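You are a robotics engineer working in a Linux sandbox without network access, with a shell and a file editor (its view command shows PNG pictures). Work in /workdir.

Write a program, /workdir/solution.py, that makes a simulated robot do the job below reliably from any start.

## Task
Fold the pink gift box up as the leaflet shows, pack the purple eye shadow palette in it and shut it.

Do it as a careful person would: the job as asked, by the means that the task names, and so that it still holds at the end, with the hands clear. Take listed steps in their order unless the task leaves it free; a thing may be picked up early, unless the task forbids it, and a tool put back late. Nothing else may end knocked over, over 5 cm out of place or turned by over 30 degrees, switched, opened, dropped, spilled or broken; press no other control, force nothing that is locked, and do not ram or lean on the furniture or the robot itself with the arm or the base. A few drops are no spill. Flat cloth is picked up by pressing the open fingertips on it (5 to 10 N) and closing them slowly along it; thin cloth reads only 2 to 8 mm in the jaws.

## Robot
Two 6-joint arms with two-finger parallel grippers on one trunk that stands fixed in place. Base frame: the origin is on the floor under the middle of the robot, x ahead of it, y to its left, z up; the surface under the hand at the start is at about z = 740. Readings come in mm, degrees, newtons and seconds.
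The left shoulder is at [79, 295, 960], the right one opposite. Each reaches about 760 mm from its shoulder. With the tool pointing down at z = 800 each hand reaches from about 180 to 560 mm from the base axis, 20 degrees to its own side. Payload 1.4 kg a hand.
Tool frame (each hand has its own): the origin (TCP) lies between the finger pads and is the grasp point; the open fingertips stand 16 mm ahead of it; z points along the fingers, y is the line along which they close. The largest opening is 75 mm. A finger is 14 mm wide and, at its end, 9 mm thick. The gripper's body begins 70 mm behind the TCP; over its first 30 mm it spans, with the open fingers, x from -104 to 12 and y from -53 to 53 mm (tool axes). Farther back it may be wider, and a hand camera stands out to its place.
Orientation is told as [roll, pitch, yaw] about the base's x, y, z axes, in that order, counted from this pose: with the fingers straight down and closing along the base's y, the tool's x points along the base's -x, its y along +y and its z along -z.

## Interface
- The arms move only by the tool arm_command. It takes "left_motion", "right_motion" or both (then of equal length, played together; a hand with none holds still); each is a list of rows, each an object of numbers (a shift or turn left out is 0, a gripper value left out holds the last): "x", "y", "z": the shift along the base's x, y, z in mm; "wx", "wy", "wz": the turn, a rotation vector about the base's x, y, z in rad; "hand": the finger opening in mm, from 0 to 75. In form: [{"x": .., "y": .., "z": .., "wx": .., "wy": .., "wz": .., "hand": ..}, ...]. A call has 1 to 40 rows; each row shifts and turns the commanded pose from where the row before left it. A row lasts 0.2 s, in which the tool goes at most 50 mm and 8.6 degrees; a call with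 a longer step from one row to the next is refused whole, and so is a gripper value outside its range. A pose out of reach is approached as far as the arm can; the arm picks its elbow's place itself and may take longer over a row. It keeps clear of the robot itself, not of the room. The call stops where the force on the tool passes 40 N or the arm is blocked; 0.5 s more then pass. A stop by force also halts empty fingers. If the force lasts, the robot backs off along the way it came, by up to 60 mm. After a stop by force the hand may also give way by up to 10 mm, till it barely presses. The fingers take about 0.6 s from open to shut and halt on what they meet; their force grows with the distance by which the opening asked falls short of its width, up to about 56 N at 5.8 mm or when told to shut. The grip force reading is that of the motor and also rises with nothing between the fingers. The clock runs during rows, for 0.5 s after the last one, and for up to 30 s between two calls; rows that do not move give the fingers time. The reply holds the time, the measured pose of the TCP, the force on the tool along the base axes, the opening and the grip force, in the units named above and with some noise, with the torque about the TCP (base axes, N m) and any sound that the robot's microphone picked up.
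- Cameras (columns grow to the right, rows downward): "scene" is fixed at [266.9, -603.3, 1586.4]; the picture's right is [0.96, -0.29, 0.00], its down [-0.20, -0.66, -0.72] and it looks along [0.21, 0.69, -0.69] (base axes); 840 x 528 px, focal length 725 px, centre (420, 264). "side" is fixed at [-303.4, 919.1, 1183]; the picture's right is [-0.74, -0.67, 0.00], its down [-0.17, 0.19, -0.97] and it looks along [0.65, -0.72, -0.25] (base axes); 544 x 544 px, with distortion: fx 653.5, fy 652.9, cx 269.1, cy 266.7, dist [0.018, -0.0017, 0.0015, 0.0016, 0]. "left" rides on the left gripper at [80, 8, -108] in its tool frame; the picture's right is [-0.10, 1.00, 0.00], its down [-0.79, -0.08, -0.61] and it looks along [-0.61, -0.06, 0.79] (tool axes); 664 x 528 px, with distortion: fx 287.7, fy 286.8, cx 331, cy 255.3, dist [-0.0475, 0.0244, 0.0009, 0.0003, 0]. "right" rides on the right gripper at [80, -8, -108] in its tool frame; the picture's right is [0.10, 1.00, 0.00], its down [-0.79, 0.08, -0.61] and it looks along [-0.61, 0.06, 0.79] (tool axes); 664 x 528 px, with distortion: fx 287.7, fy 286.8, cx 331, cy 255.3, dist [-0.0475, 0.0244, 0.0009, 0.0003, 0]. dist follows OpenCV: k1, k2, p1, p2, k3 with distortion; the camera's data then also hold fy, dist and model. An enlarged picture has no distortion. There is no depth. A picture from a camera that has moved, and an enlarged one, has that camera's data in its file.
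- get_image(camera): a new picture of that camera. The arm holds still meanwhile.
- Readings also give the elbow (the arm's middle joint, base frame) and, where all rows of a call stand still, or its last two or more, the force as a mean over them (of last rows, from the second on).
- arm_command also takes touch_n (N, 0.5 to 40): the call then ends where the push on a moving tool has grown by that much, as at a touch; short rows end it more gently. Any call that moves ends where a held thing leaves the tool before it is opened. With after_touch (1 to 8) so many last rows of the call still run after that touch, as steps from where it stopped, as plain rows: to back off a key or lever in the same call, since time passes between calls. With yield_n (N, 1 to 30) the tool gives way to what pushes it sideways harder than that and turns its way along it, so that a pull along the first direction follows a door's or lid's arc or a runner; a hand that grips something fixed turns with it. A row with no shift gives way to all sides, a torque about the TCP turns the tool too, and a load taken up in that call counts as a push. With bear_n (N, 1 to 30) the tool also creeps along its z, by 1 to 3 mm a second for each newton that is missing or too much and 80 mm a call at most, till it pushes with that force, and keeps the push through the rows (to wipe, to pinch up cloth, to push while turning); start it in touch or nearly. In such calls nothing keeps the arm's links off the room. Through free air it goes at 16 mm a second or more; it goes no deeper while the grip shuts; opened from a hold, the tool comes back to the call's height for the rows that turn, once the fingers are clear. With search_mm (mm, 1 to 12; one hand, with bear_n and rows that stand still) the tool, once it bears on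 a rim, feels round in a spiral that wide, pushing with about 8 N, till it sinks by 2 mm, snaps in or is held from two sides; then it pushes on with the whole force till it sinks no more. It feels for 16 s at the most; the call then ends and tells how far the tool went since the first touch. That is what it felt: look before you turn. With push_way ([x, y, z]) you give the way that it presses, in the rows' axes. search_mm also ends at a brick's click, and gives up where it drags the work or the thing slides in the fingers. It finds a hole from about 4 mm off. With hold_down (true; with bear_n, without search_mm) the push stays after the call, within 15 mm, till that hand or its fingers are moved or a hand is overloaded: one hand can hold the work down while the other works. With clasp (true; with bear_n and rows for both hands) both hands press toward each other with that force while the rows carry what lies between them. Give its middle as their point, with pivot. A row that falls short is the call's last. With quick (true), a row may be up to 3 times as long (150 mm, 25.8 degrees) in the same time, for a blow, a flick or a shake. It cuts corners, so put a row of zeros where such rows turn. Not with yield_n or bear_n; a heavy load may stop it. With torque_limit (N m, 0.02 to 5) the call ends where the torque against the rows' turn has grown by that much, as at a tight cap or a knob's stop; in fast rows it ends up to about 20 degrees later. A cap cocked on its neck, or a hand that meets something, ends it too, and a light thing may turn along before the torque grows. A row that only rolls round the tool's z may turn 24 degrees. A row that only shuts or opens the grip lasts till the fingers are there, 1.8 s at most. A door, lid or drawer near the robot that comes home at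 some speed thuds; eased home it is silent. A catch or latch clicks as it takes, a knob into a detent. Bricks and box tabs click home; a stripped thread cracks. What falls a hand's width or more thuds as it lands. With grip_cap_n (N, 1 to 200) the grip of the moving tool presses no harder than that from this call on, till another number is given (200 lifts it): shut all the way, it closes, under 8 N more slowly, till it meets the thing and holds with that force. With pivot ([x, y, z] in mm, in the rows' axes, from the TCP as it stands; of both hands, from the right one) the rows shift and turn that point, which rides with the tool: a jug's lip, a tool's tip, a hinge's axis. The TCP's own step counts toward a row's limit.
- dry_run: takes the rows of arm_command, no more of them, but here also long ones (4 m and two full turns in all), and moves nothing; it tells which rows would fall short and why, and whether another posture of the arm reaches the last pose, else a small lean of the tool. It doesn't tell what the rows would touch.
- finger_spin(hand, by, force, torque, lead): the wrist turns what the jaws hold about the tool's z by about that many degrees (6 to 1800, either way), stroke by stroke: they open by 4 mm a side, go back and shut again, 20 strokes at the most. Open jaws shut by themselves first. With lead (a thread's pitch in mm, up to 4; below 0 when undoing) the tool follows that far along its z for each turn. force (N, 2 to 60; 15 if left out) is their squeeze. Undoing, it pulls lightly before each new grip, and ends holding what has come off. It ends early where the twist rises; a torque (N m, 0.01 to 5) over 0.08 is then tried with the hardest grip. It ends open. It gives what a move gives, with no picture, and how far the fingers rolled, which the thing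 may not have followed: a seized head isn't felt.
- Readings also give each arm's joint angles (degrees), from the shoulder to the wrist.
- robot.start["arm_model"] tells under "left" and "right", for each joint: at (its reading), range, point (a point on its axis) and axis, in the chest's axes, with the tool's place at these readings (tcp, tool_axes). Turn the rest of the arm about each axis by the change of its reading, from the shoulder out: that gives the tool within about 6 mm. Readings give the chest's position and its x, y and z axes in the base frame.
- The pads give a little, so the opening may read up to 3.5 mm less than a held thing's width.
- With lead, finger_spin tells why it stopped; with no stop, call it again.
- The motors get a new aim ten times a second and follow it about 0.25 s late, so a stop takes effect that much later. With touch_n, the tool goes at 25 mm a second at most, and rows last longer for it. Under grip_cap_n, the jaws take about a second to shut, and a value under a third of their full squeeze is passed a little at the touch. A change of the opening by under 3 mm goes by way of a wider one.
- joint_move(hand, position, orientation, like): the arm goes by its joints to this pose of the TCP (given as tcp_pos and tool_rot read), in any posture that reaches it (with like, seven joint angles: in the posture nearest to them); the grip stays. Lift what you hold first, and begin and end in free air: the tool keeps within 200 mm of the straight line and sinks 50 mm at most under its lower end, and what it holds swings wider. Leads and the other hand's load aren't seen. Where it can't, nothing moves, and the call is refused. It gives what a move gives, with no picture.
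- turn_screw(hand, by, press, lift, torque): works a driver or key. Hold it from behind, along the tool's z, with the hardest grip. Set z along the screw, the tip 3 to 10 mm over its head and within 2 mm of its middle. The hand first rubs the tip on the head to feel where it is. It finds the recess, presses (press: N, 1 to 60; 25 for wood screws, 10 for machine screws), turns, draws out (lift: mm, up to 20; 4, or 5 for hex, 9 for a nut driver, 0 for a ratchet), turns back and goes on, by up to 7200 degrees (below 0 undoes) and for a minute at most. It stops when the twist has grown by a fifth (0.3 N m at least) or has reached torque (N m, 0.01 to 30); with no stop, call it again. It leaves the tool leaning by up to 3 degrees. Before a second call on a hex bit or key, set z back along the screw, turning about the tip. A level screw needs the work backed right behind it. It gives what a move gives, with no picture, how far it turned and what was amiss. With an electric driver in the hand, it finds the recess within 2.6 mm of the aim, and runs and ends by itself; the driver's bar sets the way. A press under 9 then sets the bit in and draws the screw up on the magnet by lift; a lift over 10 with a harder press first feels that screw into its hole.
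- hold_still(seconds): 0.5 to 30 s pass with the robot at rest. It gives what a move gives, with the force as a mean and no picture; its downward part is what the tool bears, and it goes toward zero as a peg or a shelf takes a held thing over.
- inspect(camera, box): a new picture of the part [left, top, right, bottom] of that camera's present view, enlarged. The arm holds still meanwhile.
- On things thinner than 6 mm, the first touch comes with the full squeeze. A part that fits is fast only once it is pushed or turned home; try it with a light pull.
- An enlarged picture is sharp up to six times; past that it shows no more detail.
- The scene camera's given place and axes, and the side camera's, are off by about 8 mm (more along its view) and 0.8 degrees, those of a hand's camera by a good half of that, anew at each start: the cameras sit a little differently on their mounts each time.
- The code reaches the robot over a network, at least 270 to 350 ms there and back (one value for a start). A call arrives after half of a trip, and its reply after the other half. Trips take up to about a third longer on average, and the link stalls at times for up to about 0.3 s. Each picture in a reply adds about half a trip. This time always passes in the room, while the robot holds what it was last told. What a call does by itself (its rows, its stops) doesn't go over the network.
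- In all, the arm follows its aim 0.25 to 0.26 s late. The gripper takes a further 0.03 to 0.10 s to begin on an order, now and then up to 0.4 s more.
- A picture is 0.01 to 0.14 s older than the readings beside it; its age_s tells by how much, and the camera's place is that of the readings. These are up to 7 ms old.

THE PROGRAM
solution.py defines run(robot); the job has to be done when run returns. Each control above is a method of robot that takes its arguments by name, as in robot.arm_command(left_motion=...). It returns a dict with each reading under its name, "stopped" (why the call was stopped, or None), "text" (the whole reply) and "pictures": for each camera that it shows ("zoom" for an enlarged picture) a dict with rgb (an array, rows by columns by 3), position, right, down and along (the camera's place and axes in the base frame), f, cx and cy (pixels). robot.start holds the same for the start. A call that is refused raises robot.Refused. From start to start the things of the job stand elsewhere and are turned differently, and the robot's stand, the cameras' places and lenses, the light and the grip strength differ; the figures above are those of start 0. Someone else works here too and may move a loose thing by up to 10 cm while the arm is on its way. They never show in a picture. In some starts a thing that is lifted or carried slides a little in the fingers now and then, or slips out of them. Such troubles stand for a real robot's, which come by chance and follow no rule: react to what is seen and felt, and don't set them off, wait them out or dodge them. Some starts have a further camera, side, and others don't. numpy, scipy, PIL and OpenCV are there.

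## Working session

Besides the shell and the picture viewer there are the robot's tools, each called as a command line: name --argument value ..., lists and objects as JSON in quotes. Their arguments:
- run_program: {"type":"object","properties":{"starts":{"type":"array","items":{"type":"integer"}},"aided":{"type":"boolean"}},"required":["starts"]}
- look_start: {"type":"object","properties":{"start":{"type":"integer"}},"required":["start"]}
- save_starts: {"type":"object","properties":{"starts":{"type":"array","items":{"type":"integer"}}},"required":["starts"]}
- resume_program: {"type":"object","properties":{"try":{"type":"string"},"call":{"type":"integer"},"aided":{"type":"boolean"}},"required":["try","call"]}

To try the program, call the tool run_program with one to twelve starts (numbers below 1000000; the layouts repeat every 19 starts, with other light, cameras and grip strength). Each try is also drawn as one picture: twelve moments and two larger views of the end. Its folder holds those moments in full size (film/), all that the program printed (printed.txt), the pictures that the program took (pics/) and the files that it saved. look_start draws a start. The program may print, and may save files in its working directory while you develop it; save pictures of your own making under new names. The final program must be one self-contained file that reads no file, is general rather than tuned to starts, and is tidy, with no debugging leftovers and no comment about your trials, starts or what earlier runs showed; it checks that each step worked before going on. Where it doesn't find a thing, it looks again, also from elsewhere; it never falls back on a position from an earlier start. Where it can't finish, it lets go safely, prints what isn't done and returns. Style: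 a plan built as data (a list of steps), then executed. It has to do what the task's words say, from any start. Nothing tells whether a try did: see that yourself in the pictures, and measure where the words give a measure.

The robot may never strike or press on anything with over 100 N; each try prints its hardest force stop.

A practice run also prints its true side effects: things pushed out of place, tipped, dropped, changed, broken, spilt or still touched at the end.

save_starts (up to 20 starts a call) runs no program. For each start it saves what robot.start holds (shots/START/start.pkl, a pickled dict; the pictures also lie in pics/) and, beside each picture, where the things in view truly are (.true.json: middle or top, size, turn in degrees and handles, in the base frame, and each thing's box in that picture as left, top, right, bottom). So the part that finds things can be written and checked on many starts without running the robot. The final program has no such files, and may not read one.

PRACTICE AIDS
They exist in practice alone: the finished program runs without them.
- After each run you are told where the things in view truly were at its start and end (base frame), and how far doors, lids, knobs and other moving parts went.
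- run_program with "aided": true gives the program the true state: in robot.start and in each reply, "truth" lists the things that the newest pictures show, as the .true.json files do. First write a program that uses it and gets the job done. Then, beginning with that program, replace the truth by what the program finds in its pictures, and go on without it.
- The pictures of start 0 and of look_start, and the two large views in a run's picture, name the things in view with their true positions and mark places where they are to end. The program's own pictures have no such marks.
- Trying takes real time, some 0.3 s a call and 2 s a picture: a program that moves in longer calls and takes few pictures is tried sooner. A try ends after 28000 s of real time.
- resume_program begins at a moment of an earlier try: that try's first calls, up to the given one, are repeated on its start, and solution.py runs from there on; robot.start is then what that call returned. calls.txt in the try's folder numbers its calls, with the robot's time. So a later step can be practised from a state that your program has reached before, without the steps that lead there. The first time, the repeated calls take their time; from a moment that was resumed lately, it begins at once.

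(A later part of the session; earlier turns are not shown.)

```bash
cd /workdir; cat job.py dev.py see.py ghost.py labjob.py solution.py
```

```text
from skills import *
from collections import namedtuple
SIDES,LEFT_EAR,RIGHT_EAR,BACK_EARS,LID=vec(382,113,45),vec(340,48,23),vec(336,44,16),vec(370,108,-13),vec(376,50,-5)
PALETTE=vec(48,27)
def corners(place,half): return apply(flat(place),[(x*half[0],y*half[1],0) for x,y in((1,1),(1,0),(1,-1),(0,-1),(-1,-1),(-1,0),(-1,1),(0,1))])
def clearance(place):
    """How far a palette that lies so stays from all the places that the blank will cover."""
    P=corners(place,PALETTE); out=[np.linalg.norm(P[:,:2]-CENTRE,axis=1).min()-205]
    for p in(LEFT_EAR,RIGHT_EAR,BACK_EARS,LID):
        Q=np.abs(apply(inv(flat(p)),P)[:,:2]-(0,43))-(82,194); out.append(np.where(Q.max(1)>0,np.linalg.norm(np.maximum(Q,0),axis=1),Q.max(1)).min())
    return min(out)
class Job(Worker):
    surveyed=False; first=None
    def find(s):
        s.rest(); s.eyes.find_blank()
    def centred(s): return s.eyes.box is not None and np.linalg.norm(apply(flat(s.eyes.box),MIDDLE)[:2]-CENTRE)<30
    def learn(s):
        misses=s.survey(); s.show('cal',len(misses),misses.max().round(1),s.eyes.box,misses[-6:],*[(s.arms[h].cal[18:]*100).round() for h in HANDS])
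        s.surveyed=len(misses)>=19 and misses.max()<8
    def palette_clear(s):
        p=s.eyes.palette
        return p is not None and clearance(p)>4 and s.can_carry(p,LID,20)
    def can_carry(s,a,b,most,spare=3):
        return any(abs(lean)<=most and min(s.arms['right'].margin(shift(z=z)@flat(b)@rz(k)@G) for z in(0,60))>spare for lean,G in s.palette_grips(a) for k in(0,180))
    def park_palette(s):
        options=[]
        for x in range(330,580,10):
            for y in range(-260,-30,10):
                for yaw in range(0,180,20):
                    p=vec(x,y,yaw); room=min(clearance(p),s.eyes.room(p))
                    if room>10: options.append((min(room,35)-np.linalg.norm((p-s.eyes.palette)[:2])/50,p))
        for lean in(10,20):
            for _,p in sorted(options,key=lambda o:-o[0]):
                if s.can_carry(p,LID,lean,8) and s.can_carry(s.eyes.palette,p,30):
                    s.show('park',p,_); return s.carry(p)
        raise Trouble('there is no free place for the palette')
    def far_side(s):
        if s.first is None: s.first=max(('sideL','sideR'),key=lambda n:s.hinge(n)[0,3])
        return s.first
    def at(s,p): return np.linalg.norm((s.eyes.box-p)[:2])<18 and abs(wrap(s.eyes.box[2]-p[2]))<6
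    def curl(s): return s.eyes.angle('top')+s.eyes.angle('inner')
    def lock(s):
        s.reroll()
        if not s.body.clicks: s.crest()
    def pack(s): s.carry(s.eyes.box,floor=CARD)
    def packed(s): return np.linalg.norm((s.eyes.palette-s.eyes.box)[:2])<30
Step=namedtuple('Step','what act done tries place moves',defaults=(None,()))
def bent(name,least): return lambda j:j.eyes.angle(name)>=least
def folding(what,name,to,least,place): return Step(what,lambda j:j.fold(name,to),bent(name,least),8,place,(name,))
def turning(what,name,to,least,place): return Step(what,lambda j:j.ear(name,to),bent(name,least),3,place,(name,))
FRONT=('front','top','inner')
PLAN=[
    Step('find the blank',lambda j:None,lambda j:j.eyes.box is not None,3),
    Step('slide the blank to the middle',Job.drag,Job.centred,5),
    Step('measure the arms',Job.learn,lambda j:j.surveyed,3),
    Step('put the palette aside',Job.park_palette,Job.palette_clear,4),
    Step('fold the first side up',lambda j:j.fold(j.far_side(),153),lambda j:j.eyes.angle(j.far_side())>=80,8,None,('sideL','sideR')),
    folding('fold the left side up','sideL',153,80,SIDES),
    folding('fold the right side up','sideR',153,80,SIDES),
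    turning('turn the left front ear in','fearL',135,70,LEFT_EAR),
    turning('turn the right front ear in','fearR',135,70,RIGHT_EAR),
    turning('turn the left back ear in','bearL',156,85,BACK_EARS),
    turning('turn the right back ear in','bearR',156,85,BACK_EARS),
    Step('lift the inner wall',Job.lift_inner,lambda j:j.curl()>=11 or j.eyes.angle('front')>25,5,BACK_EARS,FRONT),
    Step('raise the front wall',Job.shovel,bent('front',28),3,BACK_EARS,FRONT),
    Step('crease the top of the front wall',Job.nip,lambda j:j.curl()>=52,3,LID,FRONT),
    Step('roll the inner wall over the ears',Job.roll,lambda j:j.curl()>=120 and j.eyes.angle('front')>80,3,LID,FRONT),
    Step('click the tabs into their slots',Job.lock,lambda j:j.body.clicks>0,5,LID,FRONT),
    Step('press the front wall home',Job.crest,bent('top',83),2,LID,FRONT),
    folding('crease the left wing','wingL',160,88,LID),
    folding('crease the right wing','wingR',160,88,LID),
    folding('crease the flap','flap',115,58,LID),
    Step('raise the back wall',Job.raise_lid,bent('back',16),2,LID,('back','lid','flap')),
    Step('stand the back wall up',Job.stand_back,bent('back',42),2,None,('back','lid','flap')),
    Step('pack the palette',Job.pack,Job.packed,4),
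    Step('shut the lid',Job.close,lambda j:min(j.eyes.angle('back'),j.eyes.angle('lid'))>82,1,None,('back','lid','flap')),
]
def execute(job,plan):
    for step in plan:
        tries=moves=0
        while not step.done(job):
            if tries==step.tries or moves==8: return step
            try:
                if step.place is not None and not job.at(step.place): moves+=1; job.show('move',step.place); job.repose(step.place)
                else: tries+=1; job.show('step',step.what); step.act(job)
            except (Trouble,job.body.robot.Refused) as e:
                job.show('TROUBLE',e); job.let_go()
            job.look(*step.moves) if job.surveyed else job.find()
from job import *
np.set_printoptions(suppress=True,precision=1,linewidth=170)
SHORT={'pink gift box':'box','purple eye shadow palette':'pal','left side':'sideL','right side':'sideR','left front ear':'fearL','right front ear':'fearR','left back ear':'bearL','right back ear':'bearR','front wall':'front','wall top':'top','inner wall':'inner','back wall':'back','lid':'lid','lid flap':'flap','left lid wing':'wingL','right lid wing':'wingR','folded lilac t-shirt':'shirt'}
HINGES=[n for n in SHORT.values() if n not in('box','pal','shirt')]
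class Spy:
    """wraps the robot and keeps the newest truth"""
    def __init__(s,robot): s._r=robot; s.start=robot.start; s.Refused=robot.Refused; s.T={}; s.clock=0; s.calls=0; s.states={}; s.log={}; s.job=None; s.looks=[]; s.note(robot.start)
    def note(s,r):
        s.clock=r.get('clock',s.clock)
        for t in r.get('truth',[])[::-1]:
            n=SHORT.get(t['name']) or SHORT.get(t['name'].replace('pink gift box ',''))
            if n: s.T[n]=dict(t,at=s.clock)
    def __getattr__(s,n):
        def f(**k):
            r=getattr(s._r,n)(**k); s.note(r); s.calls+=1; s.log[s.calls]=(n,{a:b for a,b in r.items() if a not in('pictures','truth')},{m:t['now'] for m,t in s.T.items() if 'now' in t and t['at']==s.clock})
            extra=[l[:110] for l in r['text'].split('\n') if l and not l.startswith(('left_','right_','chest','clock')) and 'joints allow' not in l and 'stops so far' not in l and 'held thing' not in l] if n=='arm_command' else 0
            if extra: say('   NOTE',s.calls,extra)
            return r
        return f
    def snap(s):
        j=s.job; s.states[s.calls]=pickle.dumps(({h:j.arms[h].__dict__ for h in HANDS},{k:v for k,v in j.eyes.__dict__.items() if k not in('body','robot','arms','views')},s.T,{k:v for k,v in j.__dict__.items() if k not in('body','eyes','arms')},j.body.clicks))
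    def box(s,n='box'): b=s.T[n]; return vec(*b['centre'][:2],b['yaw'])
    def ang(s,*ns): return ' '.join('%s=%s%s'%(n,s.T[n]['now'] if n in s.T else None,'' if n in s.T and s.T[n]['at']==s.clock else '?') for n in ns)
LINES=[]
def say(*a): LINES.append(' '.join(map(str,a))); (ECHO and print(*a))
ECHO=False
def unflat(T): return vec(T[0,3],T[1,3],heading(T[:2,0]))
class Truth(Eyes):
    W=np.eye(4)
    def calibrate(s):
        r=super().calibrate(); s.W=flat(s.box)@inv(flat(s.robot.box())); return r
    def tell(s):
        r=s.robot; s.box=unflat(s.W@flat(r.box())); s.angles={n:r.T[n]['now'] for n in HINGES if n in r.T}
        if 'pal' in r.T: s.palette=unflat(s.W@flat(r.box('pal')))
    def look(s,*moved):
        before=s.box,dict(s.angles); r=s.robot
        super().look(*moved)
        if s.palette is None or not s.angle('sideL')+s.angle('sideR')>5: r.get_image(camera='right'); r.get_image(camera='scene')
        s.tell(); r.looks.append(dict(call=r.calls,views=[(v.rgb,v.f,v.c,v.R,v.p) for v in s.views],before=before,moved=moved,box=s.box,angles=dict(s.angles),fresh=[n for n in r.T if r.T[n]['at']>=r.clock-2],palette=s.palette,clicks=s.body.clicks))
        say('   LOOK',r.calls,'t=%d'%r.clock,r.box().round(),' '.join('%s=%.0f'%(n,s.angle(n)) for n in moved)); r.snap()
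    def room(s,p):
        P=corners(p,PALETTE); y=s.robot.T['shirt']['centre'][1]+143 if 'shirt' in s.robot.T else -400
        return min(P[:,1].min()-y,max(555,s.robot.T['shirt']['centre'][0]+224 if 'shirt' in s.robot.T else 0)-P[:,0].max(),P[:,0].min()-290)
class Dev(Job):
    def show(s,tag,hand=None,H=None,*names):
        r=s.body.robot
        if not(isinstance(hand,str) and hand in HANDS): return say(r.calls,tag,hand,*([H,*names] if H is not None else []))
        a=s.arms[hand]; T=inv(H)@a.pose()
        if tag=='holder': return say('   holder',hand,'low z %.1f'%apply(T,[(x,y,0) for x in(-7,7) for y in(-8,8)])[:,2].min(),'F',a.force().round())
        say('  ',r.calls,tag,T[:3,3].round(),'tilt %.0f'%np.degrees(np.arcsin(T[0,2])),'F',(H[:3,:3].T@a.force()).round(),'w %.1f g %.0f'%(a.width,s.body.reply[hand+'_grasp_force']),r.ang(*names+(('top','front') if 'inner' in names else ())).replace('fear','f').replace('side','s'))
def session(f,eyes_class=None):
    def run(robot):
        robot=Spy(robot); body=Body(robot); eyes=(eyes_class or Truth)(body); robot.job=job=Dev(body,eyes)
        if robot.start['clock']>0:
            name,call=open('/workdir/resume.txt').read().split(); robot.calls=int(call)
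            robot.states={k:v for k,v in pickle.load(open('/workdir/runs/%s/states.pkl'%name,'rb')).items() if k<=robot.calls}
            a,e,T,j,body.clicks=pickle.loads(robot.states[robot.calls]); eyes.__dict__.update(e); job.__dict__.update(j); robot.T={**T,**robot.T}
            for h in HANDS:
                arm=body.arms[h]; q=arm.q.copy(); arm.__dict__.update(a[h])
                if np.abs(q-arm.q).max()>.5: say('replay differs',h,q-arm.q); arm.read(robot.start); arm.resync()
        try: print('RESULT',f(job))
        except Trouble as e: print('TROUBLE',e)
        except Exception:
            import traceback; print(traceback.format_exc()[-600:])
        finally:
            for n,x in(('states',robot.states),('log',robot.log),('looks',robot.looks)): pickle.dump(x,open(n+'.pkl','wb'))
            open('say.txt','w').write('\n'.join(LINES)+'\n')
    return run
from core import *
from vis import *

MIDDLE = vec(0, 45, 0)
CARD = 3.0
FINGER_ENDS = np.array([(x, y, 0) for x in (-7, 7) for y in (-8, 8)])
CENTRE = vec(350, 145)
CELL, AREA = 4, (0, -400, 900, 600)


def ground(view, layer, z=TABLE + 2):
    """A layer of a picture as seen from straight above."""
    x, y = np.meshgrid(np.arange(AREA[0], AREA[2], CELL), np.arange(AREA[1], AREA[3], CELL))
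    P = (np.dstack([x, y, 0 * x + z]) - view.p) @ view.R
    return samp(layer, view.proj(P)) * (P[..., 2] > 20)


def match_blank(view):
    """Place of the flat blank anywhere on the table, and how well it fits."""
    n, best = 55, (-1,)
    plan = np.pad(ground(view, view.S).astype(np.float32), n)
    for yaw in range(0, 360, 5):
        shape = np.zeros((2 * n + 1, 2 * n + 1), np.uint8)
        for name in NAMES:
            corners = apply(rz(yaw), [vec(x, y, 0) - MIDDLE for x, y in PANELS[name][3]])[:, :2] / CELL + n
            cv2.fillConvexPoly(shape, np.round(corners * 16).astype(np.int32), 1, shift=4)
        ring = cv2.dilate(shape, np.ones((7, 7))) - shape
        _, score, _, at = cv2.minMaxLoc(cv2.matchTemplate(plan, np.float32((shape - 0.7 * ring) / shape.sum()), cv2.TM_CCORR))
        best = max(best, (score, yaw, at))
    score, yaw, at = best
    return vec(*(vec(*at) * CELL + AREA[:2] - apply(rz(yaw), MIDDLE)[:2]), wrap(yaw)), score


class Eyes:
    def __init__(self, body):
        self.body, self.robot, self.arms = body, body.robot, body.arms
        self.box, self.angles, self.palette = None, {}, None
        self.fix = {h: np.eye(4) for h in HANDS}
        self.shots, self.touches = [], []

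    def base(self):
        return flat(self.box)

    def angle(self, name):
        return self.angles.get(name, 0.0)

    def view(self, camera, part=None, resting=False):
        reply = self.robot.inspect(camera=camera, box=part) if part else self.robot.get_image(camera=camera)
        view = View(reply["pictures"]["zoom" if part else camera])
        if camera in HANDS:
            arm = self.arms[camera]
            T = arm.pose() @ arm.camera() @ (self.fix[camera] if resting else np.eye(4))
            view.R, view.p = T[:3, :3], T[:3, 3]
        return view

    def find_blank(self, cameras=("scene", "left", "right")):
        for camera in cameras:
            box, score = match_blank(self.view(camera))
            if score > 0.7:
                self.box = box
                return True
        return False

    def survey(self, hand, part=None):
        """Measure the hand camera's pose over the flat blank and keep it for the calibration."""
        arm, view, F = self.arms[hand], self.view(hand, part), frames({})
        guess = inv(flat(self.box)) @ arm.pose() @ arm.camera()
        model = lambda x: (F, [((guess @ twist(x))[:3, :3], (guess @ twist(x))[:3, 3])])
        x, info = fit([view], model, np.zeros(6), vec(15, 15, 15, 4, 4, 4), (70, 40, 30, 15, 8, 4, 3)[0 if part else 1:])
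        if info["n"] > 60 and info["rms"] < 0.7:
            W = np.linalg.inv(np.linalg.cholesky(info["cov"] + np.diag(vec(.5, .5, .5, .15, .15, .15) ** 2)))
            self.shots.append((hand, arm.q.copy(), arm.levers(arm.q)[1], guess @ twist(x), W))
        return view

    def calibrate(self):
        arms, box0 = self.arms, self.box.copy()
        def split(x):
            return {h: CAL_MEAN + CAL_SPREAD * part for h, part in zip(HANDS, np.split(x[3:], 2))}, box0 + x[:3] * vec(20, 20, 5)
        def misses(x):
            cal, box = split(x)
            B = inv(flat(box))
            return [W @ untwist(inv(seen) @ B @ arms[h].true_pose(q, w, cal[h]) @ arms[h].camera(cal[h])) for h, q, w, seen, W in self.shots] + [
                [(apply(arms[h].true_pose(q, w, cal[h]), FINGER_ENDS)[:, 2].min() - TABLE - CARD) / 0.5] for h, q, w in self.touches]
        x0 = np.r_[0, 0, 0, np.concatenate([(arms[h].cal - CAL_MEAN) / CAL_SPREAD for h in HANDS])]
        r = least_squares(lambda x: np.concatenate(misses(x) + [x]), x0, max_nfev=6)
        cal, self.box = split(r.x)
        for h in HANDS:
            arm = arms[h]
            q = arm.plan(arm.goal, arm.push)[0]
            arm.cal = cal[h]
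            arm.goal = arm.true_pose(q, arm.levers(q)[1])
        return np.array([np.linalg.norm(m) for m in misses(r.x)])

    def look(self, *moved):
        self.views = [self.view(h, CROP[h], True) for h in HANDS]


CROP = {"left": [120, 0, 540, 334], "right": [185, 80, 485, 319]}
"""kinematic rehearsal of the skills (development only)"""
from dev import *
ST=pickle.load(open('/workdir/shots/10/start.pkl','rb'))
class R0:
    start=ST; Refused=Trouble; calls=0
    class T0(dict):
        def __missing__(s,k): return {'now':0}
    T=T0()
    def box(s): return vec(0,0,0)
class Ghost(Body):
    def move(s,cap=None,**ways):
        for h,w in ways.items():
            arm=s.arms[h]; _,st=s._rows(arm,s._track(arm,w))
            for T,_,_,want,_ in st:
                m=np.minimum(want-Q_LOW,Q_HIGH-want); k=m.argmin()
                if m[k]<s.least[0]: s.least=(m[k],h[0]+str(k+1))
            arm.goal,arm.push,arm.opening,arm.aim_q,arm.drag=st[-1]; arm.q=arm.plan(arm.goal,arm.push)[0]; arm.width=s.w
        return True
    def wait(s,t): pass
    def settle(s,*a,**k): pass
class G(Job):
    def travel(s,hand,T,opening=None):
        s.route(hand,T,opening); arm=s.arms[hand]; arm.goal=T; arm.push=np.zeros(6); arm.aim_q=arm.q=arm.plan(T,arm.push)[0]
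        if arm.q is None: raise Trouble('x')
def rehearse(act,box,ang,w=56,pal=None,cal=None):
    b=Ghost(R0()); b.least=(99,''); b.w=w; e=Eyes(b); e.box=vec(*box); e.angles=ang; e.palette=pal; j=G(b,e)
    for h in HANDS:
        if cal: b.arms[h].cal=cal[h]
        b.arms[h].goal=REST[h]
    try: act(j)
    except Trouble as x: return -9,str(x)[:9]
    return b.least
def table(name,act,p,ang,xs=(-20,0,20),ys=(-25,0,25),yaws=(-10,0,10),**k):
    print(name,p,'rows y',ys,'groups yaw',yaws,'cols x',xs)
    for dy in ys: print('  ',' | '.join(' '.join('%3.0f%-2s'%(lambda r:(r[0],r[1] if r[0]>-9 else '--'))(rehearse(act,p+vec(dx,dy,dw),ang,**k)) for dx in xs) for dw in yaws))
import sys; sys.path.insert(0,'/workdir')
import dev; from dev import *; from lab import Lab
dev.ECHO=True
class T2(Truth):
    def base(s): return flat(s.box)
    def look(s,*moved): s.tell(); say('   LOOK t=%d'%s.robot.clock,s.robot.box().round(),' '.join('%s=%.0f'%(n,s.angle(n)) for n in moved))
    def find_blank(s,*a): s.tell(); return True
def lab(box,ang={},pal=(440,-57,33),err=0,seed=0,**k):
    sim=Lab(box,ang,**k); sim.place('pal',pal,749); sim.start=sim.reply(); robot=Spy(sim); body=Body(robot); rs=np.random.RandomState(seed)
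    for a in body.arms.values():
        a.cal=np.zeros(25); a.cal[12:15]=rs.randn(3)*err; a.resync(); a.lost=False; a.opening=75
    job=Dev(body,T2(body)); job.eyes.tell(); return sim,job
import sys; sys.path.insert(0,'/workdir')
from dev import *
@session
def run(job):
  step=execute(job,PLAN); job.rest(); return step and step.what
```

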